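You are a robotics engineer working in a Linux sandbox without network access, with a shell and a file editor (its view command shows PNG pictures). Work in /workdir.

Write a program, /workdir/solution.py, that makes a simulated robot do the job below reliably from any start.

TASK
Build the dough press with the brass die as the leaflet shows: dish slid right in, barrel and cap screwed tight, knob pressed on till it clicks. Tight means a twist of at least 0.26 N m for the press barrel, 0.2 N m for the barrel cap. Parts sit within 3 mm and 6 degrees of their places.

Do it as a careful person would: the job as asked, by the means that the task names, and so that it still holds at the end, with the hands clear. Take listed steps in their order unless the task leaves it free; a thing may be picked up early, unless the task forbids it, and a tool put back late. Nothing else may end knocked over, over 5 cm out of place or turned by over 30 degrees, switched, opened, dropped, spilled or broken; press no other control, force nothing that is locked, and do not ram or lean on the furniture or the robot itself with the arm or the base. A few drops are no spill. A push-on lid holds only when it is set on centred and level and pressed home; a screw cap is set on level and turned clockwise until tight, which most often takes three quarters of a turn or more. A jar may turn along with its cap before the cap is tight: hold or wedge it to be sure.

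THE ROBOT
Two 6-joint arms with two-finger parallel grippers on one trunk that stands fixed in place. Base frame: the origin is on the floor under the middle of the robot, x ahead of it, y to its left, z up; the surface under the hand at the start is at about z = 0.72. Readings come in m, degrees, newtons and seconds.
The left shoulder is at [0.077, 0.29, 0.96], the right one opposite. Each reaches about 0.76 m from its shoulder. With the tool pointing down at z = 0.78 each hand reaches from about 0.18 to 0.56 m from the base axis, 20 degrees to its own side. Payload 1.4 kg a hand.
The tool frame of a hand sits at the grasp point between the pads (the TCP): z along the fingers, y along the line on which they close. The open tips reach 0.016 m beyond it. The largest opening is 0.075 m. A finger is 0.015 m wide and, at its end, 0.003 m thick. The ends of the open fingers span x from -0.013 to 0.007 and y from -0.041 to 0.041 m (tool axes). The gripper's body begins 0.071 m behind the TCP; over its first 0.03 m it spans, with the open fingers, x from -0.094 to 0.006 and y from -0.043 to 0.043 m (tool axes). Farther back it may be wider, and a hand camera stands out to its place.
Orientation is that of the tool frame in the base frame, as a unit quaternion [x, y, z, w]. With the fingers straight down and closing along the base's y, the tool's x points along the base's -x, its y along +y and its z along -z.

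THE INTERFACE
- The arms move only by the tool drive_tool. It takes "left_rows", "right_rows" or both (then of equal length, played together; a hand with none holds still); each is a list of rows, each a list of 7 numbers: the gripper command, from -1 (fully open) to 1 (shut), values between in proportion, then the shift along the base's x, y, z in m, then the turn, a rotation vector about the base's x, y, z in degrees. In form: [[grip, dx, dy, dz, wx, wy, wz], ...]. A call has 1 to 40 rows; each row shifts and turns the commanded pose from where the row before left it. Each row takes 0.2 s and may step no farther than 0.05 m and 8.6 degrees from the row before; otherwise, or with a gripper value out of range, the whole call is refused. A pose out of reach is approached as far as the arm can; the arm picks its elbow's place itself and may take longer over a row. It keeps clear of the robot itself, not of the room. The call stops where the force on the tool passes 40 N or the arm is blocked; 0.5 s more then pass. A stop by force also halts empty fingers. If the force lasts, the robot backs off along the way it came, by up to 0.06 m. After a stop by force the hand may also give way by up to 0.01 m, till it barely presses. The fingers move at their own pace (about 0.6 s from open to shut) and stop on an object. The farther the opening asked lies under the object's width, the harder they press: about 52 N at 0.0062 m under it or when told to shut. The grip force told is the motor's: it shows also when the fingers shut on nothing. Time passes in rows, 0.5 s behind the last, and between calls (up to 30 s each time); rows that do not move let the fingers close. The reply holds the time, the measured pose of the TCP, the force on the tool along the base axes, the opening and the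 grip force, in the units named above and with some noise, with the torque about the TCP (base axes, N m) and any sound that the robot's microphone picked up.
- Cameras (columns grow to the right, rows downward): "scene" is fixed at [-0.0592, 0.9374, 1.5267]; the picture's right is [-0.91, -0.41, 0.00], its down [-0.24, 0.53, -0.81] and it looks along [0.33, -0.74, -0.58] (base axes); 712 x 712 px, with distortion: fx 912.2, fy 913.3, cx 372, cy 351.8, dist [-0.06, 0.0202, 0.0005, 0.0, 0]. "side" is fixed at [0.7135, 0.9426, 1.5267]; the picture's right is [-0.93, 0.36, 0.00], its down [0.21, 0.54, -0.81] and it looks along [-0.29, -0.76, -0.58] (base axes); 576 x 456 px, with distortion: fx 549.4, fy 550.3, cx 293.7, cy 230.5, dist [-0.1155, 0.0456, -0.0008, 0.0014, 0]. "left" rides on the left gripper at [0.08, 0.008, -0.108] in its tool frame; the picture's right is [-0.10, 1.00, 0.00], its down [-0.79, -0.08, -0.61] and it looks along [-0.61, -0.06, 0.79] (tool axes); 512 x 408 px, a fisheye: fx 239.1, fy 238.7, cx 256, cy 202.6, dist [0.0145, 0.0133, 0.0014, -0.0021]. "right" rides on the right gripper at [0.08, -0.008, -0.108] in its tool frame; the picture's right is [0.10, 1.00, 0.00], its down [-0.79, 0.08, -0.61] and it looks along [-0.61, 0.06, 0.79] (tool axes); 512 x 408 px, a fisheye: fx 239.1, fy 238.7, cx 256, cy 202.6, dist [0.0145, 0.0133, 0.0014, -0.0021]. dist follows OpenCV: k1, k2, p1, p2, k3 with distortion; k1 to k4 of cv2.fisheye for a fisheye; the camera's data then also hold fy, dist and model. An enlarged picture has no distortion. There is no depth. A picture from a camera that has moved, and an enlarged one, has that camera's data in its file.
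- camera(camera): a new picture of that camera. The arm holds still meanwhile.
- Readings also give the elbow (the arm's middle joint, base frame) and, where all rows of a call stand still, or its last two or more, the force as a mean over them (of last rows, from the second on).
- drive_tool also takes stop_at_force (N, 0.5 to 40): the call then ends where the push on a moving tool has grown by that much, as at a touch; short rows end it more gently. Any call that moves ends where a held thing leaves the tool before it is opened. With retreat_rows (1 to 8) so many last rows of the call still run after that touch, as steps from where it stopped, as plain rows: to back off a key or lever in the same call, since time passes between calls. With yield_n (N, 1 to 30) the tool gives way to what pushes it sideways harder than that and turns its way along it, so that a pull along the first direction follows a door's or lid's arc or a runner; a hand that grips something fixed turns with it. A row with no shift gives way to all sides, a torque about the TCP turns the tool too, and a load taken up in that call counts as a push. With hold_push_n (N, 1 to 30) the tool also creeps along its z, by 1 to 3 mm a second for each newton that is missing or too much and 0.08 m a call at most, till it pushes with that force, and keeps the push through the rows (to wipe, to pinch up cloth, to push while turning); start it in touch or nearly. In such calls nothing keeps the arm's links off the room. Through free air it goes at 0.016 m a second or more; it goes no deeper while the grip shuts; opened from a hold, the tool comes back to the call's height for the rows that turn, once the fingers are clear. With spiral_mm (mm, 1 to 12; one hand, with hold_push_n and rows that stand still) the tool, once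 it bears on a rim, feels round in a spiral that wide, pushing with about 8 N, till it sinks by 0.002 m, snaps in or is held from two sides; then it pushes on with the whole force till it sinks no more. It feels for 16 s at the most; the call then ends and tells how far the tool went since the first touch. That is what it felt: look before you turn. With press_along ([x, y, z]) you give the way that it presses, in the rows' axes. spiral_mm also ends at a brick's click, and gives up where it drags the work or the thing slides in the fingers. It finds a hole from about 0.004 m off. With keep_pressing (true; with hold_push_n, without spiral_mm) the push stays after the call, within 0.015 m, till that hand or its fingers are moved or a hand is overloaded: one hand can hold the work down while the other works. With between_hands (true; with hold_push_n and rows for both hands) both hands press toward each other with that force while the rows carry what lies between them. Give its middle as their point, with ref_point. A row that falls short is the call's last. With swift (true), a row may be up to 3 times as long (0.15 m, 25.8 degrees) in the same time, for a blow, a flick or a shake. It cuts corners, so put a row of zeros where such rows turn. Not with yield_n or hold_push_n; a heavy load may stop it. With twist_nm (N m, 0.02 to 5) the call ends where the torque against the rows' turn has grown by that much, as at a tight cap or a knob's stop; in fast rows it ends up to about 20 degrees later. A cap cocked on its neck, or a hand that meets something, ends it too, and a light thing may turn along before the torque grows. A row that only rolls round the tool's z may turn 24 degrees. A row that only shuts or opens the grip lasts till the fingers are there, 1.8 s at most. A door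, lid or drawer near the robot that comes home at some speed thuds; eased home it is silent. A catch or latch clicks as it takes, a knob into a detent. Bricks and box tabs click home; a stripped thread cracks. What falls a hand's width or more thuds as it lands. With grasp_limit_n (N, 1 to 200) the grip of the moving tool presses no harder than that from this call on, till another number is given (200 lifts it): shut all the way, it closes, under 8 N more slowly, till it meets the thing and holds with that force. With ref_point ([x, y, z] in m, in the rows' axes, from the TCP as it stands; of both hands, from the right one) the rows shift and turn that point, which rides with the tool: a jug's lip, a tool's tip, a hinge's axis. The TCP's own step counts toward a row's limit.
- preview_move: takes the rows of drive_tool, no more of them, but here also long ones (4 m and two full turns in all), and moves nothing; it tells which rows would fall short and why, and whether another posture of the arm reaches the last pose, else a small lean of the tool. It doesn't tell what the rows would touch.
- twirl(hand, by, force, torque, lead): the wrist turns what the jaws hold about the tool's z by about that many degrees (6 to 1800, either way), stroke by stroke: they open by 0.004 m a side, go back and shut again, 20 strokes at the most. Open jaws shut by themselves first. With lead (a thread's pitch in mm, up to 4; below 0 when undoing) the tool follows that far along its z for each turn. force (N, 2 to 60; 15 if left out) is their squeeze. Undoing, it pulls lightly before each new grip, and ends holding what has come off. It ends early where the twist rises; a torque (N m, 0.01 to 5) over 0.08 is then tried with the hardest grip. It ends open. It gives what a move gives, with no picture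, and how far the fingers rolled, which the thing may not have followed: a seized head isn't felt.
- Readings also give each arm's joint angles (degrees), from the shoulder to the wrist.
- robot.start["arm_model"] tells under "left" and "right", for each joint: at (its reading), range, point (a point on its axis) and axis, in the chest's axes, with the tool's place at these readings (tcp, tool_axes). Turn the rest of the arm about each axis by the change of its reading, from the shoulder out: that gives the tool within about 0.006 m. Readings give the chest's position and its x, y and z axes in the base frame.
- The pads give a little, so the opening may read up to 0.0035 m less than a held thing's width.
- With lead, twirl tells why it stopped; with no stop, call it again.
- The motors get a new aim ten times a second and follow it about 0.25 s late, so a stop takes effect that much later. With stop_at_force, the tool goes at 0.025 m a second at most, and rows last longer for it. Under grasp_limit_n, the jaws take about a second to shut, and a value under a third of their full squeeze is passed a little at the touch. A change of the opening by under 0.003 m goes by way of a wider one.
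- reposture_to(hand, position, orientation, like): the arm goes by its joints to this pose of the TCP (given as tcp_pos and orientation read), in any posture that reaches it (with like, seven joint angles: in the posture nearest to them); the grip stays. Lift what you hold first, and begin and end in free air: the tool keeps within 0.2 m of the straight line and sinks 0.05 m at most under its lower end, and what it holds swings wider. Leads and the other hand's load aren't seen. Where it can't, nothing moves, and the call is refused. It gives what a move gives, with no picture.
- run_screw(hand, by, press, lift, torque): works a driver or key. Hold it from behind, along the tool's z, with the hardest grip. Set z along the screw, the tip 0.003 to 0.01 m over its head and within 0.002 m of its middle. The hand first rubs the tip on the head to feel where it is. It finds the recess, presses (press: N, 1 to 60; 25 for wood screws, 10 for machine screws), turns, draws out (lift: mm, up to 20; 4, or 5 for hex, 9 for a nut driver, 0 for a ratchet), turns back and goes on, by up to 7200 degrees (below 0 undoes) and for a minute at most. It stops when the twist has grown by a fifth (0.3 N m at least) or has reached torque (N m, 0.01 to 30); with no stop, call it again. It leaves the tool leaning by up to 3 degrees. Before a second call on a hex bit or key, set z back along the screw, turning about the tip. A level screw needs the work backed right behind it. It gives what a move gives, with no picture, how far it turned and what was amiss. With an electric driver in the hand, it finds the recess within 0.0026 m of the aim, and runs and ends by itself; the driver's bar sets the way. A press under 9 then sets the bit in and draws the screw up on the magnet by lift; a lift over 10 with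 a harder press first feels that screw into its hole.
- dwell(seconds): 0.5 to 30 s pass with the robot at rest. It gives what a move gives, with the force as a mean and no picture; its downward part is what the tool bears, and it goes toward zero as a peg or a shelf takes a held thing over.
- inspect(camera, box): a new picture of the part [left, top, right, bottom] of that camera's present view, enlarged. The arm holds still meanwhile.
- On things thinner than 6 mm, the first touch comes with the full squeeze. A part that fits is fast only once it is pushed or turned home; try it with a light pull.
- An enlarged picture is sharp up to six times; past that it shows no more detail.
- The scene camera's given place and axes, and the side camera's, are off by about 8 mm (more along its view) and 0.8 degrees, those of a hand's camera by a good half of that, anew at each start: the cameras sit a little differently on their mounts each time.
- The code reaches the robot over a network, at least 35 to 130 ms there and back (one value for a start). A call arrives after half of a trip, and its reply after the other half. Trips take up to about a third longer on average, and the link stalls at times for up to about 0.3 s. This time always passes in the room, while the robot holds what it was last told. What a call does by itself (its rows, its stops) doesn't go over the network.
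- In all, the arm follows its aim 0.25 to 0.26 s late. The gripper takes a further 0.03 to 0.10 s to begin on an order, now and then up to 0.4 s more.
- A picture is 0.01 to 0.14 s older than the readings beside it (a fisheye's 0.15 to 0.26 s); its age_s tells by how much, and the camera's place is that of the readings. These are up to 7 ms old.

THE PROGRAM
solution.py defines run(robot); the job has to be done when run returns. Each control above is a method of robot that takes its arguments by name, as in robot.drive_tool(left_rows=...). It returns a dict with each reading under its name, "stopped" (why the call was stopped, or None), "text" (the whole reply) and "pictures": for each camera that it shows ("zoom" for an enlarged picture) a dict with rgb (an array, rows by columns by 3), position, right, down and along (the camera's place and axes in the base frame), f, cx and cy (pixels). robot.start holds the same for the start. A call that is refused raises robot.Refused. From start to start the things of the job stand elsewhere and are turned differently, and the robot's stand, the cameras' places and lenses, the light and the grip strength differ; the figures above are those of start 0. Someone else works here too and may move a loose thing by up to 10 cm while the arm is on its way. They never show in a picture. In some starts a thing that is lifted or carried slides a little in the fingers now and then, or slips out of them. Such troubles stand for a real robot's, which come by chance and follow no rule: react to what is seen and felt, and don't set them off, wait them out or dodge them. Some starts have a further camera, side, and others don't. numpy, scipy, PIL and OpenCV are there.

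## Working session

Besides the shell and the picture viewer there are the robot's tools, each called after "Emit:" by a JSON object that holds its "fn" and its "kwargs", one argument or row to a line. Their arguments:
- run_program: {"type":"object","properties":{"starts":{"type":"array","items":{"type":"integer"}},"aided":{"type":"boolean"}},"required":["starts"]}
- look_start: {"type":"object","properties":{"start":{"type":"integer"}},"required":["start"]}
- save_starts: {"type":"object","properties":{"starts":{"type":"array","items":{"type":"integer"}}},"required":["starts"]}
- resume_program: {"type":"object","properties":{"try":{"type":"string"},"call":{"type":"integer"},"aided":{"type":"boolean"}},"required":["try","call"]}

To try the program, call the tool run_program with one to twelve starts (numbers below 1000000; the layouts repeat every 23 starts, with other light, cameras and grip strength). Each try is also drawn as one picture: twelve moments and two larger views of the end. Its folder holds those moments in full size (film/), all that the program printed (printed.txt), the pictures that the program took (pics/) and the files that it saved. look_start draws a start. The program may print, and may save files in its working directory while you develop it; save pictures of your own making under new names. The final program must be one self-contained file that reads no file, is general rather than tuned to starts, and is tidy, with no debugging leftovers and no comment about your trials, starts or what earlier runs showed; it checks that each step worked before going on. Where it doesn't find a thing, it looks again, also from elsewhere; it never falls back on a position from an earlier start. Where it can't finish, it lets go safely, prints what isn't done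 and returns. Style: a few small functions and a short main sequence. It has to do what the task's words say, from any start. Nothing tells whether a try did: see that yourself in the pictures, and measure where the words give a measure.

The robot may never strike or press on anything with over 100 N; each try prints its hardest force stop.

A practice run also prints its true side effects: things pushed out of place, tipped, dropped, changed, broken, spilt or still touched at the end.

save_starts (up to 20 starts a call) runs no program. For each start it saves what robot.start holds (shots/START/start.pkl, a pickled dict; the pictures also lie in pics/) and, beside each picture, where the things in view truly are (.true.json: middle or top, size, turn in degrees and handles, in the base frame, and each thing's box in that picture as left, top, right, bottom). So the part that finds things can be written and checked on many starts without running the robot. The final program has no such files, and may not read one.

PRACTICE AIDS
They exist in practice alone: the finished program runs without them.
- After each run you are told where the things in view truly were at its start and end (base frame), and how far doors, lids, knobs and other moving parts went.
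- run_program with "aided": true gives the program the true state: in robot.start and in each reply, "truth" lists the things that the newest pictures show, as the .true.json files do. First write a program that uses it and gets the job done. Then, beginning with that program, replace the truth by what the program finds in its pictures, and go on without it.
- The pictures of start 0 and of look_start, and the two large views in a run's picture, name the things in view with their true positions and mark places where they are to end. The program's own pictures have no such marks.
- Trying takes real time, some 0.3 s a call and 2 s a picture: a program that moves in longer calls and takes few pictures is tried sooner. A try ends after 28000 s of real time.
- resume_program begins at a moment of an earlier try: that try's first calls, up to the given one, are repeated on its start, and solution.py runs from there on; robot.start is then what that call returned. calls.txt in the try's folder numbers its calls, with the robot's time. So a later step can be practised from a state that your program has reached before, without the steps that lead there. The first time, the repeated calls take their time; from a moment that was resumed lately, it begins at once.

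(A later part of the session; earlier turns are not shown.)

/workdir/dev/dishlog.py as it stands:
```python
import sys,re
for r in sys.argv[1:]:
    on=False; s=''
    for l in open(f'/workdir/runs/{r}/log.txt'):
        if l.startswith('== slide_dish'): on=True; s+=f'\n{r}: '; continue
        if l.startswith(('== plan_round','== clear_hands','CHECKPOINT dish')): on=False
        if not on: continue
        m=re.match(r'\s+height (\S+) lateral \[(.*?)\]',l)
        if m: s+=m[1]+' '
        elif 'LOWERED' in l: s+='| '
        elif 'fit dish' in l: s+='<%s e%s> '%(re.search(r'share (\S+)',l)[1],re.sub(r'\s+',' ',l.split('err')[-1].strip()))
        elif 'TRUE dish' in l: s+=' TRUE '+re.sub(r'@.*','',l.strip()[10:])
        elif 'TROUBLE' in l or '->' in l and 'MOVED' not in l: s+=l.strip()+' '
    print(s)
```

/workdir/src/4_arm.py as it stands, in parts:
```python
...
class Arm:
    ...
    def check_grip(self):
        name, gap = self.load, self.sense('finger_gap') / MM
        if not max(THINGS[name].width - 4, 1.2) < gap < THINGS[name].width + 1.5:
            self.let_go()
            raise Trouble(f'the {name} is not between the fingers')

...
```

Emit:
{"fn": "run_program", "kwargs": {
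  "starts": [0,5,8,10,15,16,18,21],
  "aided": true
}}

```text
start 0: the program ran to its end; ended at 851 s after 643 calls; force stops 0; side effects: none; picture: runs/021_start0/film.png
truly, at the start (base frame, m): press stand middle [0.41, 0.062, 0.762], turned -89.0 degrees; catch dish middle [0.378, -0.179, 0.729], turned -71.0 degrees; stick die middle [0.332, 0.186, 0.726], turned -84.0 degrees; press gasket middle [0.314, 0.278, 0.734], turned -88.0 degrees; press plunger middle [0.485, -0.315, 0.787], turned 14.0 degrees; press barrel middle [0.429, 0.187, 0.774], turned 23.0 degrees; barrel cap middle [0.339, -0.072, 0.728], turned 1.0 degrees; palm knob middle [0.447, 0.324, 0.732], turned 130.0 degrees; gasket rest middle [0.314, 0.278, 0.726], turned -88.0 degrees; blue tray left inner wall middle [0.42, -0.388, 0.721], turned to 0.0 degrees (shut 90.0, open 0.0); noodle die middle [0.34, 0.345, 0.726], turned -90.0 degrees; blue tray left wall top middle [0.42, -0.415, 0.721], turned to 0.0 degrees (shut 90.0, open 0.0); blue tray left front ear middle [0.331, -0.441, 0.721], turned to 0.0 degrees (shut 90.0, open 0.0); blue tray left outer wall middle [0.42, -0.443, 0.721], turned to 0.0 degrees (shut 90.0, open 0.0); leaflet middle [0.659, 0.001, 0.853], turned -99.0 degrees; egg middle [0.707, -0.103, 1.076], turned 17.0 degrees
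truly, at the end (base frame, m): press stand middle [0.41, 0.062, 0.762], turned -89.0 degrees; catch dish middle [0.396, 0.063, 0.741], turned -89.0 degrees; stick die middle [0.415, 0.062, 0.808], turned -39.0 degrees; press gasket middle [0.386, 0.05, 0.745], turned 153.0 degrees; press plunger middle [0.485, -0.315, 0.787], turned 14.0 degrees; press barrel middle [0.429, 0.188, 0.774], turned 22.0 degrees; barrel cap middle [0.339, -0.072, 0.728], turned 1.0 degrees; palm knob middle [0.447, 0.324, 0.732], turned 130.0 degrees; noodle die middle [0.34, 0.345, 0.726], turned -90.0 degrees; gasket rest middle [0.314, 0.278, 0.726], turned -88.0 degrees; blue tray left front ear middle [0.331, -0.441, 0.721], turned to 0.0 degrees (shut 90.0, open 0.0); blue tray left inner wall middle [0.42, -0.388, 0.721], turned to 0.0 degrees (shut 90.0, open 0.0); blue tray left wall top middle [0.42, -0.415, 0.721], turned to 0.0 degrees (shut 90.0, open 0.0); blue tray left outer wall middle [0.42, -0.443, 0.721], turned to 0.0 degrees (shut 90.0, open 0.0); blue tray front wall middle [0.329, -0.57, 0.721], turned to 0.0 degrees (shut 90.0, open 0.0); blue tray left back ear middle [0.509, -0.441, 0.721], turned to 0.0 degrees (shut 90.0, open 0.0)
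truly, parts that move: blue tray left inner wall turns from 90 (shut) to 0 (open) degrees: 0 at the start, 0 to 0 on the way, 0 at the end; blue tray left wall top turns from 90 (shut) to 0 (open) degrees: 0 at the start, 0 to 0 on the way, 0 at the end; blue tray left front ear turns from 90 (shut) to 0 (open) degrees: 0 at the start, 0 to 0 on the way, 0 at the end; blue tray left outer wall turns from 90 (shut) to 0 (open) degrees: 0 at the start, 0 to 0 on the way, 0 at the end; blue tray front wall turns from 90 (shut) to 0 (open) degrees: 0 at the start, 0 to 0 on the way, 0 at the end; blue tray left back ear turns from 90 (shut) to 0 (open) degrees: 0 at the start, 0 to 0 on the way, 0 at the end
Stopped: the gasket cannot be found. Not fitted: gasket, barrel, plunger, cap, knob.

start 5: the program ran to its end; ended at 950 s after 524 calls; force stops 0; side effects: none; picture: runs/021_start5/film.png
truly, at the start (base frame, m): press stand middle [0.489, -0.097, 0.762], turned -91.0 degrees; catch dish middle [0.484, -0.36, 0.729], turned -60.0 degrees; stick die middle [0.405, 0.02, 0.726], turned -66.0 degrees; press gasket middle [0.385, 0.12, 0.734], turned -123.0 degrees; press plunger middle [0.516, -0.246, 0.787], turned 171.0 degrees; press barrel middle [0.512, 0.037, 0.774], turned 46.0 degrees; barrel cap middle [0.43, -0.217, 0.728], turned -60.0 degrees; palm knob middle [0.529, 0.213, 0.732], turned 111.0 degrees; noodle die middle [0.39, 0.195, 0.726], turned -90.0 degrees; gasket rest middle [0.385, 0.12, 0.726], turned -123.0 degrees; blue tray left inner wall middle [0.47, -0.538, 0.721], turned to 0.0 degrees (shut 90.0, open 0.0); leaflet middle [0.727, -0.125, 0.853], turned -86.0 degrees; egg middle [0.757, -0.253,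 1.076], turned 17.0 degrees; side plate middle [0.765, -0.25, 1.06], turned 90.0 degrees
truly, at the end (base frame, m): press stand middle [0.489, -0.097, 0.762], turned -91.0 degrees; catch dish middle [0.475, -0.096, 0.741], turned 89.0 degrees; stick die middle [0.494, -0.098, 0.808], turned -84.0 degrees; press gasket middle [0.494, -0.098, 0.807], turned -142.0 degrees; press plunger middle [0.516, -0.246, 0.787], turned 171.0 degrees; press barrel middle [0.135, 0.162, 0.069], turned -36.0 degrees; barrel cap middle [0.43, -0.217, 0.728], turned -60.0 degrees; palm knob middle [0.529, 0.213, 0.732], turned 111.0 degrees; noodle die middle [0.39, 0.195, 0.726], turned -90.0 degrees; gasket rest middle [0.388, 0.125, 0.726], turned -129.0 degrees; blue tray left front ear middle [0.381, -0.591, 0.721], turned to 0.0 degrees (shut 90.0, open 0.0); blue tray left inner wall middle [0.47, -0.538, 0.721], turned to 0.0 degrees (shut 90.0, open 0.0); blue tray left wall top middle [0.47, -0.565, 0.721], turned to 0.0 degrees (shut 90.0, open 0.0); blue tray left outer wall middle [0.47, -0.593, 0.721], turned to 0.0 degrees (shut 90.0, open 0.0); blue tray front wall middle [0.379, -0.72, 0.721], turned to 0.0 degrees (shut 90.0, open 0.0); blue tray left back ear middle [0.559, -0.591, 0.721], turned to 0.0 degrees (shut 90.0, open 0.0)
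truly, parts that move: blue tray left inner wall turns from 90 (shut) to 0 (open) degrees: 0 at the start, 0 to 0 on the way, 0 at the end; blue tray left front ear turns from 90 (shut) to 0 (open) degrees: 0 at the start, 0 to 0 on the way, 0 at the end; blue tray left wall top turns from 90 (shut) to 0 (open) degrees: 0 at the start, 0 to 0 on the way, 0 at the end; blue tray left outer wall turns from 90 (shut) to 0 (open) degrees: 0 at the start, 0 to 0 on the way, 0 at the end; blue tray left back ear turns from 90 (shut) to 0 (open) degrees: 0 at the start, 0 to 0 on the way, 0 at the end; blue tray front wall turns from 90 (shut) to 0 (open) degrees: 0 at the start, 0 to 0 on the way, 0 at the end
Stopped: the barrel is not where it was. Not fitted: barrel, plunger, cap, knob.

start 8: the program ran to its end; ended at 988 s after 584 calls; force stops 0; side effects: dp plunger on the floor; picture: runs/021_start8/film.png
truly, at the start (base frame, m): press stand middle [0.486, 0.083, 0.762], turned -89.0 degrees; catch dish middle [0.479, -0.241, 0.729], turned -127.0 degrees; stick die middle [0.444, 0.239, 0.726], turned -174.0 degrees; press gasket middle [0.429, 0.307, 0.734], turned -100.0 degrees; press plunger middle [0.515, -0.053, 0.787], turned 18.0 degrees; press barrel middle [0.521, 0.233, 0.774], turned 54.0 degrees; barrel cap middle [0.427, -0.071, 0.728], turned -91.0 degrees; palm knob middle [0.619, 0.305, 0.732], turned 61.0 degrees; gasket rest middle [0.429, 0.307, 0.726], turned -100.0 degrees; blue tray left front ear middle [0.431, -0.391, 0.721], turned to 0.0 degrees (shut 90.0, open 0.0); blue tray left inner wall middle [0.52, -0.338, 0.721], turned to 0.0 degrees (shut 90.0, open 0.0); noodle die middle [0.44, 0.395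, 0.726], turned -90.0 degrees; blue tray left wall top middle [0.52, -0.365, 0.721], turned to 0.0 degrees (shut 90.0, open 0.0); blue tray left outer wall middle [0.52, -0.393, 0.721], turned to 0.0 degrees (shut 90.0, open 0.0)
truly, at the end (base frame, m): press stand middle [0.486, 0.083, 0.762], turned -89.0 degrees; catch dish middle [0.473, 0.084, 0.741], turned -89.0 degrees; stick die middle [0.491, 0.083, 0.808], turned 168.0 degrees; press gasket middle [0.491, 0.084, 0.807], turned -118.0 degrees; press plunger middle [0.265, -0.051, 0.036], turned -120.0 degrees; press barrel middle [0.491, 0.084, 0.85], turned 109.0 degrees; barrel cap middle [0.427, -0.071, 0.728], turned -91.0 degrees; palm knob middle [0.619, 0.305, 0.732], turned 61.0 degrees; gasket rest middle [0.429, 0.307, 0.726], turned -100.0 degrees; blue tray left front ear middle [0.431, -0.391, 0.721], turned to 0.0 degrees (shut 90.0, open 0.0); blue tray front wall middle [0.429, -0.52, 0.721], turned to 0.0 degrees (shut 90.0, open 0.0); noodle die middle [0.44, 0.395, 0.726], turned -90.0 degrees; blue tray left outer wall middle [0.52, -0.393, 0.721], turned to 0.0 degrees (shut 90.0, open 0.0); blue tray left wall top middle [0.52, -0.365, 0.721], turned to 0.0 degrees (shut 90.0, open 0.0); leaflet middle [0.744, 0.02, 0.853], turned -91.0 degrees; blue tray left inner wall middle [0.52, -0.338, 0.721], turned to 0.0 degrees (shut 90.0, open 0.0)
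truly, parts that move: blue tray left front ear turns from 90 (shut) to 0 (open) degrees: 0 at the start, 0 to 0 on the way, 0 at the end; blue tray left inner wall turns from 90 (shut) to 0 (open) degrees: 0 at the start, 0 to 0 on the way, 0 at the end; blue tray left wall top turns from 90 (shut) to 0 (open) degrees: 0 at the start, 0 to 0 on the way, 0 at the end; blue tray left outer wall turns from 90 (shut) to 0 (open) degrees: 0 at the start, 0 to 0 on the way, 0 at the end; blue tray front wall turns from 90 (shut) to 0 (open) degrees: 0 at the start, 0 to 0 on the way, 0 at the end; blue tray right front ear turns from 90 (shut) to 0 (open) degrees: 0 at the start, 0 to 0 on the way, 0 at the end; blue tray left back ear turns from 90 (shut) to 0 (open) degrees: 0 at the start, 0 to 0 on the way, 0 at the end
Stopped: no hand can get at the plunger. Not fitted: plunger, cap, knob.

start 10: the program ran to its end; ended at 275 s after 159 calls; force stops 0; side effects: dp dish on the floor; picture: runs/021_start10/film.png
truly, at the start (base frame, m): press stand middle [0.494, 0.066, 0.762], turned -85.0 degrees; catch dish middle [0.486, -0.209, 0.729], turned 9.0 degrees; stick die middle [0.432, 0.196, 0.726], turned 22.0 degrees; press gasket middle [0.447, 0.271, 0.734], turned -81.0 degrees; press plunger middle [0.529, -0.073, 0.787], turned -117.0 degrees; press barrel middle [0.57, 0.209, 0.774], turned -96.0 degrees; barrel cap middle [0.423, -0.096, 0.728], turned -177.0 degrees; palm knob middle [0.546, 0.33, 0.732], turned 32.0 degrees; gasket rest middle [0.447, 0.271, 0.726], turned -81.0 degrees; noodle die middle [0.44, 0.345, 0.726], turned -90.0 degrees; blue tray left inner wall middle [0.52, -0.388, 0.721], turned to 0.0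 degrees (shut 90.0, open 0.0); blue tray left front ear middle [0.431, -0.441, 0.721], turned to 0.0 degrees (shut 90.0, open 0.0); blue tray left wall top middle [0.52, -0.415, 0.721], turned to 0.0 degrees (shut 90.0, open 0.0)
truly, at the end (base frame, m): press stand middle [0.494, 0.066, 0.762], turned -85.0 degrees; catch dish middle [0.249, 0.076, 0.042], turned 107.0 degrees; stick die middle [0.432, 0.196, 0.726], turned 22.0 degrees; press gasket middle [0.447, 0.271, 0.734], turned -81.0 degrees; press plunger middle [0.529, -0.073, 0.787], turned -117.0 degrees; press barrel middle [0.57, 0.209, 0.774], turned -96.0 degrees; barrel cap middle [0.423, -0.096, 0.728], turned -177.0 degrees; palm knob middle [0.546, 0.33, 0.732], turned 32.0 degrees; blue tray left front ear middle [0.431, -0.441, 0.721], turned to 0.0 degrees (shut 90.0, open 0.0); blue tray left inner wall middle [0.52, -0.388, 0.721], turned to 0.0 degrees (shut 90.0, open 0.0); blue tray front wall middle [0.429, -0.57, 0.721], turned to 0.0 degrees (shut 90.0, open 0.0); blue tray left wall top middle [0.52, -0.415, 0.721], turned to 0.0 degrees (shut 90.0, open 0.0); blue tray left outer wall middle [0.52, -0.443, 0.721], turned to 0.0 degrees (shut 90.0, open 0.0); gasket rest middle [0.447, 0.271, 0.726], turned -81.0 degrees; blue tray middle [0.52, -0.57, 0.721], turned -90.0 degrees; blue tray left back ear middle [0.609, -0.441, 0.721], turned to 0.0 degrees (shut 90.0, open 0.0)
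truly, parts that move: blue tray left inner wall turns from 90 (shut) to 0 (open) degrees: 0 at the start, 0 to 0 on the way, 0 at the end; blue tray left front ear turns from 90 (shut) to 0 (open) degrees: 0 at the start, 0 to 0 on the way, 0 at the end; blue tray left wall top turns from 90 (shut) to 0 (open) degrees: 0 at the start, 0 to 0 on the way, 0 at the end; blue tray front wall turns from 90 (shut) to 0 (open) degrees: 0 at the start, 0 to 0 on the way, 0 at the end; blue tray left outer wall turns from 90 (shut) to 0 (open) degrees: 0 at the start, 0 to 0 on the way, 0 at the end; blue tray left back ear turns from 90 (shut) to 0 (open) degrees: 0 at the start, 0 to 0 on the way, 0 at the end
Stopped: the dish has been moved. Not fitted: dish, die, gasket, barrel, plunger, cap, knob.

start 15: the program ran to its end; ended at 786 s after 438 calls; force stops 0; side effects: dp plunger on the floor; dp barrel was dropped, not set down; dp plunger was dropped, not set down; picture: runs/021_start15/film.png
truly, at the start (base frame, m): press stand middle [0.519, 0.038, 0.762], turned -82.0 degrees; catch dish middle [0.505, -0.226, 0.729], turned 71.0 degrees; stick die middle [0.446, 0.15, 0.726], turned 175.0 degrees; press gasket middle [0.478, 0.259, 0.734], turned -104.0 degrees; press plunger middle [0.507, -0.094, 0.787], turned 51.0 degrees; press barrel middle [0.57, 0.201, 0.774], turned 164.0 degrees; barrel cap middle [0.424, -0.115, 0.728], turned 10.0 degrees; palm knob middle [0.545, 0.328, 0.732], turned -93.0 degrees; gasket rest middle [0.478, 0.259, 0.726], turned -104.0 degrees; noodle die middle [0.44, 0.345, 0.726], turned -90.0 degrees; blue tray left inner wall middle [0.52, -0.388, 0.721], turned to 0.0 degrees (shut 90.0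, open 0.0); blue tray left front ear middle [0.431, -0.441, 0.721], turned to 0.0 degrees (shut 90.0, open 0.0); blue tray left wall top middle [0.52, -0.415, 0.721], turned to 0.0 degrees (shut 90.0, open 0.0)
truly, at the end (base frame, m): press stand middle [0.519, 0.038, 0.762], turned -82.0 degrees; catch dish middle [0.505, 0.035, 0.741], turned 98.0 degrees; stick die middle [0.524, 0.038, 0.808], turned 165.0 degrees; press gasket middle [0.524, 0.039, 0.807], turned -118.0 degrees; press plunger middle [0.171, -0.089, 0.058], turned 117.0 degrees; press barrel middle [0.524, 0.039, 0.85], turned 136.0 degrees; barrel cap middle [0.424, -0.115, 0.728], turned 10.0 degrees; palm knob middle [0.545, 0.328, 0.732], turned -93.0 degrees; trivet middle [0.83, 0.27, 1.059], turned 90.0 degrees; gasket rest middle [0.478, 0.259, 0.726], turned -104.0 degrees; leaflet middle [0.799, 0.019, 0.853], turned -91.0 degrees; blue tray left front ear middle [0.431, -0.441, 0.721], turned to 0.0 degrees (shut 90.0, open 0.0); noodle die middle [0.44, 0.345, 0.726], turned -90.0 degrees; blue tray front wall middle [0.429, -0.57, 0.721], turned to 0.0 degrees (shut 90.0, open 0.0); blue tray left inner wall middle [0.52, -0.388, 0.721], turned to 0.0 degrees (shut 90.0, open 0.0); blue tray left wall top middle [0.52, -0.415, 0.721], turned to 0.0 degrees (shut 90.0, open 0.0)
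truly, parts that move: blue tray left inner wall turns from 90 (shut) to 0 (open) degrees: 0 at the start, 0 to 0 on the way, 0 at the end; blue tray left front ear turns from 90 (shut) to 0 (open) degrees: 0 at the start, 0 to 0 on the way, 0 at the end; blue tray left wall top turns from 90 (shut) to 0 (open) degrees: 0 at the start, 0 to 0 on the way, 0 at the end; blue tray front wall turns from 90 (shut) to 0 (open) degrees: 0 at the start, 0 to 0 on the way, 0 at the end; blue tray left outer wall turns from 90 (shut) to 0 (open) degrees: 0 at the start, 0 to 0 on the way, 0 at the end; blue tray left back ear turns from 90 (shut) to 0 (open) degrees: 0 at the start, 0 to 0 on the way, 0 at the end
Stopped: the plunger is not where it was. Not fitted: plunger, cap, knob.

start 16: the program ran to its end; ended at 1535 s after 953 calls; force stops 0; side effects: none; picture: runs/021_start16/film.png
truly, at the start (base frame, m): press stand middle [0.495, -0.001, 0.762], turned -94.0 degrees; catch dish middle [0.464, -0.284, 0.729], turned 26.0 degrees; stick die middle [0.433, 0.115, 0.726], turned 91.0 degrees; press gasket middle [0.417, 0.188, 0.734], turned -94.0 degrees; press plunger middle [0.529, -0.129, 0.787], turned -83.0 degrees; press barrel middle [0.547, 0.127, 0.774], turned -27.0 degrees; barrel cap middle [0.445, -0.162, 0.728], turned -5.0 degrees; palm knob middle [0.531, 0.254, 0.732], turned -54.0 degrees; gasket rest middle [0.417, 0.188, 0.726], turned -94.0 degrees; noodle die middle [0.44, 0.295, 0.726], turned -90.0 degrees
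truly, at the end (base frame, m): press stand middle [0.495, -0.001, 0.762], turned -94.0 degrees; catch dish middle [0.479, 0.001, 0.741], turned 85.0 degrees; stick die middle [0.5, -0.002, 0.808], turned 84.0 degrees; press gasket middle [0.501, -0.001, 0.807], turned -119.0 degrees; press plunger middle [0.529, -0.129, 0.787], turned -83.0 degrees; press barrel middle [0.612, -0.083, 0.774], turned 160.0 degrees; barrel cap middle [0.445, -0.162, 0.728], turned -5.0 degrees; palm knob middle [0.531, 0.254, 0.732], turned -54.0 degrees; noodle die middle [0.44, 0.295, 0.726], turned -90.0 degrees; gasket rest middle [0.417, 0.188, 0.726], turned -94.0 degrees; blue tray left front ear middle [0.431, -0.491, 0.721], turned to 0.0 degrees (shut 90.0, open 0.0); blue tray left inner wall middle [0.52, -0.438, 0.721], turned to 0.0 degrees (shut 90.0, open 0.0); blue tray left wall top middle [0.52, -0.465, 0.721], turned to 0.0 degrees (shut 90.0, open 0.0); blue tray left outer wall middle [0.52, -0.493, 0.721], turned to 0.0 degrees (shut 90.0, open 0.0); blue tray front wall middle [0.429, -0.62, 0.721], turned to 0.0 degrees (shut 90.0, open 0.0)
truly, parts that move: blue tray left front ear turns from 90 (shut) to 0 (open) degrees: 0 at the start, 0 to 0 on the way, 0 at the end; blue tray left inner wall turns from 90 (shut) to 0 (open) degrees: 0 at the start, 0 to 0 on the way, 0 at the end; blue tray left wall top turns from 90 (shut) to 0 (open) degrees: 0 at the start, 0 to 0 on the way, 0 at the end; blue tray left outer wall turns from 90 (shut) to 0 (open) degrees: 0 at the start, 0 to 0 on the way, 0 at the end; blue tray front wall turns from 90 (shut) to 0 (open) degrees: 0 at the start, 0 to 0 on the way, 0 at the end; blue tray left back ear turns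 from 90 (shut) to 0 (open) degrees: 0 at the start, 0 to 0 on the way, 0 at the end; blue tray back wall turns from 90 (shut) to 0 (open) degrees: 0 at the start, 0 to 0 on the way, 0 at the end
Stopped: the barrel cannot be found. Not fitted: barrel, plunger, cap, knob.

start 18: the program ran to its end; ended at 877 s after 515 calls; force stops 0; side effects: dp barrel on the floor; picture: runs/021_start18/film.png
truly, at the start (base frame, m): press stand middle [0.344, 0.07, 0.762], turned -83.0 degrees; catch dish middle [0.336, -0.256, 0.729], turned 12.0 degrees; stick die middle [0.361, 0.195, 0.726], turned -5.0 degrees; press gasket middle [0.344, 0.265, 0.734], turned -97.0 degrees; press plunger middle [0.383, -0.046, 0.787], turned -124.0 degrees; press barrel middle [0.45, 0.216, 0.774], turned -19.0 degrees; barrel cap middle [0.283, -0.089, 0.728], turned 158.0 degrees; palm knob middle [0.494, 0.32, 0.732], turned -116.0 degrees; gasket rest middle [0.344, 0.265, 0.726], turned -97.0 degrees; noodle die middle [0.29, 0.345, 0.726], turned -90.0 degrees; trivet middle [0.68, 0.27, 1.059], turned 90.0 degrees; egg middle [0.657, -0.103, 1.076], turned 17.0 degrees; leaflet middle [0.62, 0.001, 0.853], turned -93.0 degrees; side plate middle [0.665, -0.1, 1.06], turned 90.0 degrees; blue tray left inner wall middle [0.37, -0.388, 0.721], turned to 0.0 degrees (shut 90.0, open 0.0); blue tray left wall top middle [0.37, -0.415, 0.721], turned to 0.0 degrees (shut 90.0, open 0.0)
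truly, at the end (base frame, m): press stand middle [0.344, 0.07, 0.762], turned -83.0 degrees; catch dish middle [0.331, 0.07, 0.741], turned 97.0 degrees; stick die middle [0.349, 0.07, 0.808], turned -45.0 degrees; press gasket middle [0.349, 0.07, 0.807], turned -128.0 degrees; press plunger middle [0.383, -0.046, 0.787], turned -124.0 degrees; press barrel middle [0.134, 0.322, 0.027], turned -13.0 degrees; barrel cap middle [0.283, -0.089, 0.728], turned 158.0 degrees; palm knob middle [0.494, 0.32, 0.732], turned -116.0 degrees; noodle die middle [0.29, 0.345, 0.726], turned -90.0 degrees; blue tray left front ear middle [0.281, -0.441, 0.721], turned to 0.0 degrees (shut 90.0, open 0.0); gasket rest middle [0.344, 0.265, 0.726], turned -97.0 degrees; blue tray left inner wall middle [0.37, -0.388, 0.721], turned to 0.0 degrees (shut 90.0, open 0.0); blue tray left wall top middle [0.37, -0.415, 0.721], turned to 0.0 degrees (shut 90.0, open 0.0); blue tray left outer wall middle [0.37, -0.443, 0.721], turned to 0.0 degrees (shut 90.0, open 0.0); blue tray left back ear middle [0.459, -0.441, 0.721], turned to 0.0 degrees (shut 90.0, open 0.0); blue tray front wall middle [0.279, -0.57, 0.721], turned to 0.0 degrees (shut 90.0, open 0.0)
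truly, parts that move: blue tray left inner wall turns from 90 (shut) to 0 (open) degrees: 0 at the start, 0 to 0 on the way, 0 at the end; blue tray left wall top turns from 90 (shut) to 0 (open) degrees: 0 at the start, 0 to 0 on the way, 0 at the end; blue tray left front ear turns from 90 (shut) to 0 (open) degrees: 0 at the start, 0 to 0 on the way, 0 at the end; blue tray left outer wall turns from 90 (shut) to 0 (open) degrees: 0 at the start, 0 to 0 on the way, 0 at the end; blue tray left back ear turns from 90 (shut) to 0 (open) degrees: 0 at the start, 0 to 0 on the way, 0 at the end; blue tray front wall turns from 90 (shut) to 0 (open) degrees: 0 at the start, 0 to 0 on the way, 0 at the end; blue tray back wall turns from 90 (shut) to 0 (open) degrees: 0 at the start, 0 to 0 on the way, 0 at the end
Stopped: the barrel cannot be found. Not fitted: barrel, plunger, cap, knob.

start 21: the program ran to its end; ended at 957 s after 516 calls; force stops 0; side effects: dp plunger on the floor; dp plunger was dropped, not set down; dp barrel was dropped, not set down; picture: runs/021_start21/film.png
truly, at the start (base frame, m): press stand middle [0.472, 0.022, 0.762], turned -90.0 degrees; catch dish middle [0.426, -0.283, 0.729], turned -41.0 degrees; stick die middle [0.423, 0.139, 0.726], turned 28.0 degrees; press gasket middle [0.465, 0.281, 0.734], turned -64.0 degrees; press plunger middle [0.515, -0.117, 0.787], turned 94.0 degrees; press barrel middle [0.533, 0.17, 0.774], turned 170.0 degrees; barrel cap middle [0.4, -0.113, 0.728], turned 66.0 degrees; palm knob middle [0.607, 0.245, 0.732], turned 7.0 degrees; noodle die middle [0.39, 0.295, 0.726], turned -90.0 degrees; blue tray left inner wall middle [0.47, -0.438, 0.721], turned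 to 0.0 degrees (shut 90.0, open 0.0); gasket rest middle [0.465, 0.281, 0.726], turned -64.0 degrees; blue tray left wall top middle [0.47, -0.465, 0.721], turned to 0.0 degrees (shut 90.0, open 0.0); blue tray left front ear middle [0.381, -0.491, 0.721], turned to 0.0 degrees (shut 90.0, open 0.0); blue tray left outer wall middle [0.47, -0.493, 0.721], turned to 0.0 degrees (shut 90.0, open 0.0); leaflet middle [0.688, -0.02, 0.853], turned -91.0 degrees; egg middle [0.757, -0.153, 1.076], turned 17.0 degrees
truly, at the end (base frame, m): press stand middle [0.472, 0.022, 0.762], turned -90.0 degrees; catch dish middle [0.459, 0.022, 0.741], turned 90.0 degrees; stick die middle [0.477, 0.022, 0.808], turned 18.0 degrees; press gasket middle [0.477, 0.022, 0.807], turned -115.0 degrees; press plunger middle [0.309, -0.165, 0.012], turned 56.0 degrees; press barrel middle [0.477, 0.022, 0.85], turned 106.0 degrees; barrel cap middle [0.4, -0.113, 0.728], turned 66.0 degrees; palm knob middle [0.607, 0.245, 0.732], turned 7.0 degrees; gasket rest middle [0.472, 0.279, 0.726], turned -63.0 degrees; noodle die middle [0.39, 0.295, 0.726], turned -90.0 degrees; blue tray left front ear middle [0.381, -0.491, 0.721], turned to 0.0 degrees (shut 90.0, open 0.0); blue tray left inner wall middle [0.47, -0.438, 0.721], turned to 0.0 degrees (shut 90.0, open 0.0); blue tray left wall top middle [0.47, -0.465, 0.721], turned to 0.0 degrees (shut 90.0, open 0.0); blue tray left outer wall middle [0.47, -0.493, 0.721], turned to 0.0 degrees (shut 90.0, open 0.0); blue tray front wall middle [0.379, -0.62, 0.721], turned to 0.0 degrees (shut 90.0, open 0.0); trivet middle [0.78, 0.22, 1.059], turned 90.0 degrees
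truly, parts that move: blue tray left inner wall turns from 90 (shut) to 0 (open) degrees: 0 at the start, 0 to 0 on the way, 0 at the end; blue tray left wall top turns from 90 (shut) to 0 (open) degrees: 0 at the start, 0 to 0 on the way, 0 at the end; blue tray left front ear turns from 90 (shut) to 0 (open) degrees: 0 at the start, 0 to 0 on the way, 0 at the end; blue tray left outer wall turns from 90 (shut) to 0 (open) degrees: 0 at the start, 0 to 0 on the way, 0 at the end; blue tray front wall turns from 90 (shut) to 0 (open) degrees: 0 at the start, 0 to 0 on the way, 0 at the end; blue tray left back ear turns from 90 (shut) to 0 (open) degrees: 0 at the start, 0 to 0 on the way, 0 at the end
Stopped: no hand can get at the plunger. Not fitted: plunger, cap, knob.
```

```bash
cd /workdir; for s in 0 5 8 10 15 16 18 21; do echo "--- $s"; grep -E "DROPPING|TROUBLE|Traceback|== set_down|== plan_toppled" runs/021_start$s/log.txt | sed 's/TROUBLE the /T:/; s/is not between the fingers/notbetween/; s/is not where it was/gone/; s/== //; s/  */ /g' | uniq -c | sed 's/^ *1 //; s/^ *//' | tr '\n' ';' | cut -c1-700; echo; done
```

```text
--- 0
DROPPING dish [257. -2. 860.];T:dish notbetween;T:dish gone;T:dish does not go between the rails;set_down;DROPPING die [348. 150. 860.];T:die notbetween;DROPPING gasket [368. 95. 853.];T:gasket notbetween;5 T:gasket cannot be found;

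--- 5
T:dish notbetween;DROPPING dish [ 505. -292. 820.];T:dish notbetween;DROPPING die [408. 21. 813.];T:die notbetween;DROPPING barrel [496. 26. 901.];T:barrel notbetween;3 T:barrel cannot be found;plan_toppled barrel;T:barrel gone;plan_toppled barrel;T:barrel gone;

--- 8
T:dish does not lie in its place;DROPPING barrel [519. 249. 892.];T:barrel notbetween;plan_toppled barrel;set_down;DROPPING plunger [ 493. 17. 1062.];T:plunger notbetween;plan_toppled plunger;TROUBLE no hand can get at the plunger;T:plunger notbetween;plan_toppled plunger;TROUBLE no hand can get at the plunger;T:plunger notbetween;plan_toppled plunger;TROUBLE no hand can get at the plunger;

--- 10
T:dish does not lie in its place;T:dish notbetween;2 T:dish has been moved;T:dish gone;T:dish has been moved;

--- 15
T:dish gone;T:die does not lie in its place;DROPPING barrel [549. 209. 980.];T:barrel notbetween;DROPPING plunger [ 493. 29. 1067.];T:plunger notbetween;plan_toppled plunger;TROUBLE no hand can get at the plunger;plan_toppled plunger;TROUBLE no hand can get at the plunger;plan_toppled plunger;TROUBLE no hand can get at the plunger;plan_toppled plunger;TROUBLE no hand can get at the plunger;plan_toppled plunger;T:plunger gone;

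--- 16
DROPPING dish [ 427. -198. 820.];T:dish notbetween;T:dish does not lie in its place;T:dish does not go between the rails;set_down;TROUBLE no hand can get at the table;T:dish does not lie in its place;DROPPING gasket [433. 45. 860.];2 T:gasket notbetween;T:gasket gone;T:gasket notbetween;T:gasket has been moved;DROPPING barrel [486. 11. 980.];T:barrel notbetween;2 T:barrel cannot be found;plan_toppled barrel;TROUBLE no hand can get at the barrel;2 T:barrel cannot be found;

--- 18
DROPPING barrel [343. 97. 952.];T:barrel notbetween;T:barrel cannot be found;T:barrel gone;3 T:barrel cannot be found;

--- 21
DROPPING barrel [483. 110. 980.];T:barrel notbetween;plan_toppled barrel;set_down;DROPPING plunger [ 404. -22. 1071.];T:plunger notbetween;plan_toppled plunger;T:plunger gone;T:left hand did not get to its goal;plan_toppled plunger;TROUBLE no hand can get at the plunger;plan_toppled plunger;TROUBLE no hand can get at the plunger;plan_toppled plunger;TROUBLE no hand can get at the plunger;
```

```bash
cd /workdir && for s in 0 5 8 10 15 16 18 21; do echo "--- $s"; grep -E "DROPPING|MOVED" runs/021_start$s/log.txt | sed 's/  */ /g; s/@ [0-9]*//g' | cut -c1-120 | head -9; done
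```

```text
--- 0
DROPPING dish [257. -2. 860.]
DROPPING die [348. 150. 860.]
DROPPING gasket [368. 95. 853.]
--- 5
DROPPING dish [ 505. -292. 820.]
DROPPING die [408. 21. 813.]
DROPPING barrel [496. 26. 901.]
 MOVED rest [0.385, 0.12, 0.726] -123.0  -> [0.388, 0.125, 0.726] -129.0 tilt 0 
--- 8
DROPPING barrel [519. 249. 892.]
DROPPING plunger [ 493. 17. 1062.]
--- 10
 MOVED dish [0.239, 0.084, 0.045] 109.0  -> [0.242, 0.081, 0.044] 108.0 tilt 145 
 MOVED dish [0.242, 0.081, 0.044] 108.0  -> [0.246, 0.076, 0.043] 107.0 tilt 146 
--- 15
 MOVED dish [0.505, -0.226, 0.729] 71.0  -> [0.566, -0.265, 0.729] 71.0 tilt 0 
DROPPING barrel [549. 209. 980.]
DROPPING plunger [ 493. 29. 1067.]
 MOVED leaflet [0.779, 0.024, 0.853] -86.0  -> [0.793, 0.021, 0.853] -90.0 tilt 0 
--- 16
DROPPING dish [ 427. -198. 820.]
DROPPING gasket [433. 45. 860.]
DROPPING barrel [486. 11. 980.]
--- 18
DROPPING barrel [343. 97. 952.]
--- 21
DROPPING barrel [483. 110. 980.]
 MOVED rest [0.466, 0.279, 0.726] -63.0  -> [0.474, 0.279, 0.726] -63.0 tilt 0 
DROPPING plunger [ 404. -22. 1071.]
```

```bash
cd /workdir && python3 dev/dishlog.py 021_start{0,5,8,10,15,16,18,21}; python3 dev/sq.py 021_start10 "plan_dish" 22 | cut -c1-300
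```

```text
021_start0: TROUBLE the dish is not between the fingers 
021_start0: <0.79 e[-2.3 -0.2 4.5]> <0.84 e[ 1.1 -1.7 1.5]> 14.0 14.4 9.5 6.1 6.4 6.1 5.8 6.5 | 9.1 8.8 8.6 8.8 | TROUBLE the dish does not go between the rails 
021_start0: <0.82 e[-0.9 -1. 1.9]> <0.88 e[ 0.3 -1.6 1.1]> 14.7 11.1 6.6 4.9 4.6 4.4 4.3 4.8 | 5.5 0.5 -1.2 -1.3 -1.6 -1.5 | 0.4 0.4 0.3 0.6 | 16.2 15.8 13.2 9.6 5.7 2.1 1.4 1.2 1.0 1.3 |  TRUE [0.396, 0.063, 0.741] yaw -89.0 tilt 0 [0.732, 0.75] <0.92 e[ 0.8 -0.6 -0.2]> -> -0.0 

021_start5: TROUBLE the dish is not between the fingers 
021_start5: <0.82 e[-0.7 0.9 2.6]> <0.89 e[ 0.7 -2.7 2.8]> 12.5 8.5 6.6 5.1 4.2 4.0 3.9 4.2 | 4.8 0.3 -0.9 -1.2 -1.3 -1.1 | -0.4 -1.1 -1.3 -1.1 | 16.6 13.3 8.8 5.2 1.3 1.3 1.3 1.4 1.7 |  TRUE [0.475, -0.096, 0.741] yaw 89.0 tilt 0 [0.732, 0.75] <0.92 e[ 0.7 -0.6 1.7]> -> 1.5 

021_start8: <0.77 e[-1.9 1. 1.8]> <0.87 e[-0.6 -2.6 4. ]> 17.5 14.9 10.4 5.8 5.9 6.7 6.8 6.2 | 7.7 6.1 3.6 -0.2 -1.5 -1.7 -1.8 -1.6 | 1.1 1.1 1.0 1.1 | 16.7 14.1 10.3 6.3 2.2 -0.2 -0.5 -0.7 -0.9 -0.7 |  TRUE [0.473, 0.084, 0.741] yaw -89.0 tilt 0 [0.732, 0.75] <0.85 e[ 1.3 -0.4 -0.7]> -> inf TROUBLE the dish does not lie in its place 

021_start10: <0.83 e[-2.8 0.4 2.8]> <0.87 e[-0.6 -1. 4.2]> 15.1 12.2 11.0 6.1 5.9 6.1 5.9 6.4 | 7.7 7.1 5.5 1.3 0.4 -0.4 -0.8 -1.1 -1.1 | 0.7 0.3 0.2 0.5 | 17.4 15.7 10.1 7.5 1.9 0.9 0.8 0.5 0.7 |  TRUE [0.48, 0.065, 0.741] yaw 95.0 tilt 0 [0.732, 0.751] <0.85 e[-1. -2.2 2.2]> -> inf TROUBLE the dish does not lie in its place 
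021_start10: TROUBLE the dish is not between the fingers 

021_start15: <0.81 e[0.3 1. 2.5]> <0.92 e[ 0.5 -1.8 1.5]> 14.1 12.0 10.9 7.1 5.9 5.9 6.0 6.4 | 8.2 5.9 3.5 -0.5 -0.5 -1.0 -0.6 | 1.3 0.9 0.7 1.3 | 17.0 13.5 10.1 4.6 1.5 1.2 1.0 1.3 1.4 |  TRUE [0.505, 0.035, 0.741] yaw 98.0 tilt 0 [0.732, 0.75] <0.85 e[ 1.7 -0.2 0.3]> -> 0.4 

021_start16: TROUBLE the dish is not between the fingers 
021_start16: <0.82 e[-1.3 1.7 3.5]> <0.67 e[ 0.8 -2.2 3.1]> 14.8 14.5 11.2 8.0 5.1 4.9 4.9 4.6 5.1 | 8.2 8.0 7.9 8.9 | 6.4 6.1 4.4 3.4 3.2 2.9 2.5 | 12.7 11.1 8.5 7.5 3.7 0.8 0.7 0.4 0.4 0.9 |  TRUE [0.482, 0.011, 0.745] yaw 86.0 tilt 6 [0.732, 0.758] <0.72 e[ 1.8 -6.4 10.1]> -> inf TROUBLE the dish does not lie in its place 
021_start16: <0.85 e[-2.1 -1. 6.7]> <0.85 e[0.6 3. 3.5]> 15.1 14.3 10.7 9.2 8.8 7.8 6.8 6.1 5.9 6.7 | 11.5 11.4 11.2 11.3 | TROUBLE the dish does not go between the rails 
021_start16: <0.62 e[-0.4 -2. 1.1]> <0.86 e[-0.5 1.5 1.4]> 15.3 15.1 10.9 7.3 6.5 7.2 6.6 7.0 | 7.8 7.5 7.1 8.4 | 5.8 3.7 2.7 2.6 2.5 2.9 | 15.6 14.8 14.0 9.8 7.8 3.0 1.3 1.1 1.1 1.3 1.5 |  TRUE [0.48, -0.012, 0.745] yaw 86.0 tilt 6 [0.732, 0.758] <0.82 e[ 1.5 -0.5 4.1]> -> inf TROUBLE the dish does not lie in its place 
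021_start16: <0.86 e[-0.5 0.9 7.4]> <0.85 e[-0.3 -1.2 1.4]> 13.4 11.1 6.5 6.4 6.1 5.8 6.4 | 5.9 0.3 -0.8 -1.0 -1.2 -1.1 | 2.1 1.6 1.4 1.7 | 15.7 14.7 14.2 13.7 12.1 7.6 3.8 0.9 0.8 0.5 0.7 |  TRUE [0.481, 0.001, 0.741] yaw 86.0 tilt 0 [0.732, 0.75] <0.80 e[ 1. -1.3 -0.1]> -> 0.1 

021_start18: <0.65 e[-1.2 0.2 7.4]> <0.83 e[ 1.3 -2.6 2.6]> 13.6 8.9 6.4 4.7 4.5 4.3 3.9 4.4 | 5.0 2.6 -0.3 -0.4 -0.5 -0.5 | 0.2 -0.0 -0.5 0.1 | 16.1 15.6 14.6 9.8 5.6 1.8 1.7 1.1 1.0 1.6 |  TRUE [0.331, 0.07, 0.741] yaw 97.0 tilt 0 [0.732, 0.75] <0.88 e[-0.5 -0.9 0. ]> -> 0.5 

021_start21: <0.89 e[-2. -1.7 8.1]> <0.90 e[ 0.3 -4. 2.6]> 13.4 10.6 7.4 7.2 6.9 6.6 7.2 | 5.9 1.6 -0.8 -1.1 -1.4 -1.4 | 2.5 2.3 2.0 2.5 | 16.4 15.7 14.9 13.2 7.1 4.6 1.2 0.9 0.8 0.7 1.0 |  TRUE [0.459, 0.023, 0.741] yaw 90.0 tilt 0 [0.732, 0.75] <0.91 e[ 0.1 -1.7 1.2]> -> 1.4 
== plan_dish; cost dish 1.1; -> ('right', array([3., -61., 28]), 'lean 20', (0, -0.09, 0.02))
== take dish <26 dish .92 e[1 .2 1.2]> <27 dish .87 e[2.7 -0.7 -0.2]>
== slide_dish (0, -0.09, 0.02) <28 dish .83 e[-2.8 .4 2.8]> <28 press .70 m[-0.2 .9 0]> <29 dish .87 e[-0.6 -1 4.2]> <29 press .81 m[-0.1 -1.3 2.1]>; L5.9; L-1.1; L0.2; L0.5 |sta [494,66,762] y-85 t0 |dis [480,65,741] y95 t0
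== over_seat dish <30 dish .85 e[-1 -2.2 2.2]> <30 press .87 m[-0.3 -0.2 0]>; -> inf
TROUBLE the dish does not lie in its place
== clear_hands
== over_seat dish <31 dish .85 e[-0.9 -0.3 1]> <31 press .77 m[-0.1 -1.2 -1.8]>; -> 2.8
== plan_dish; cost dish 1.4; -> ('left', array([-18., -61., 28]), 'lean 20', (0, -0.09, 0.02))
== take dish <32 dish .75 e[-0.5 -1.9 1.3]> <33 dish .80 e[1.3 -3.1 .4]>
== slide_dish (0, -0.09, 0.02)
#126 l n6 p [330,55,787] F [0.1,1.2,0.2] T [-0.02,-0.01,0.0] gap 0.0 26.2 STOP row 6 (left hand): the held thing left the tool; heard: thud row 6 (left hand): the held thing left the
TROUBLE the dish is not between the fingers
== clear_hands
== over_seat dish <34 dish .00 e[236.3 -10.9 732.2]> <34 dish .00 e[237.2 -11.7 730.5]> <34 dish .00 e[234.9 -9.9 734]>; -> inf
== survey ['dish'] <36 dish .54 e[77.2 15.8 716]> <36 dish .65 e[80.1 7.2 703.4]>
== plan_dish; cost dish 1.0; -> ('left', array([12., -61., 28]), 'lean 20', (0, -0.09, 0.02))
== take dish <37 dish .54 e[79.2 22 705]>
TROUBLE the dish has been moved
== clear_hands
== plan_dish; cost dish 0.8; -> ('left', array([12., -61., 28]), 'lean 20', (0, -0.09, 0.02))
== take dish <38 dish .56 e[66.6 13.3 699.5]>
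TROUBLE the dish has been moved
```

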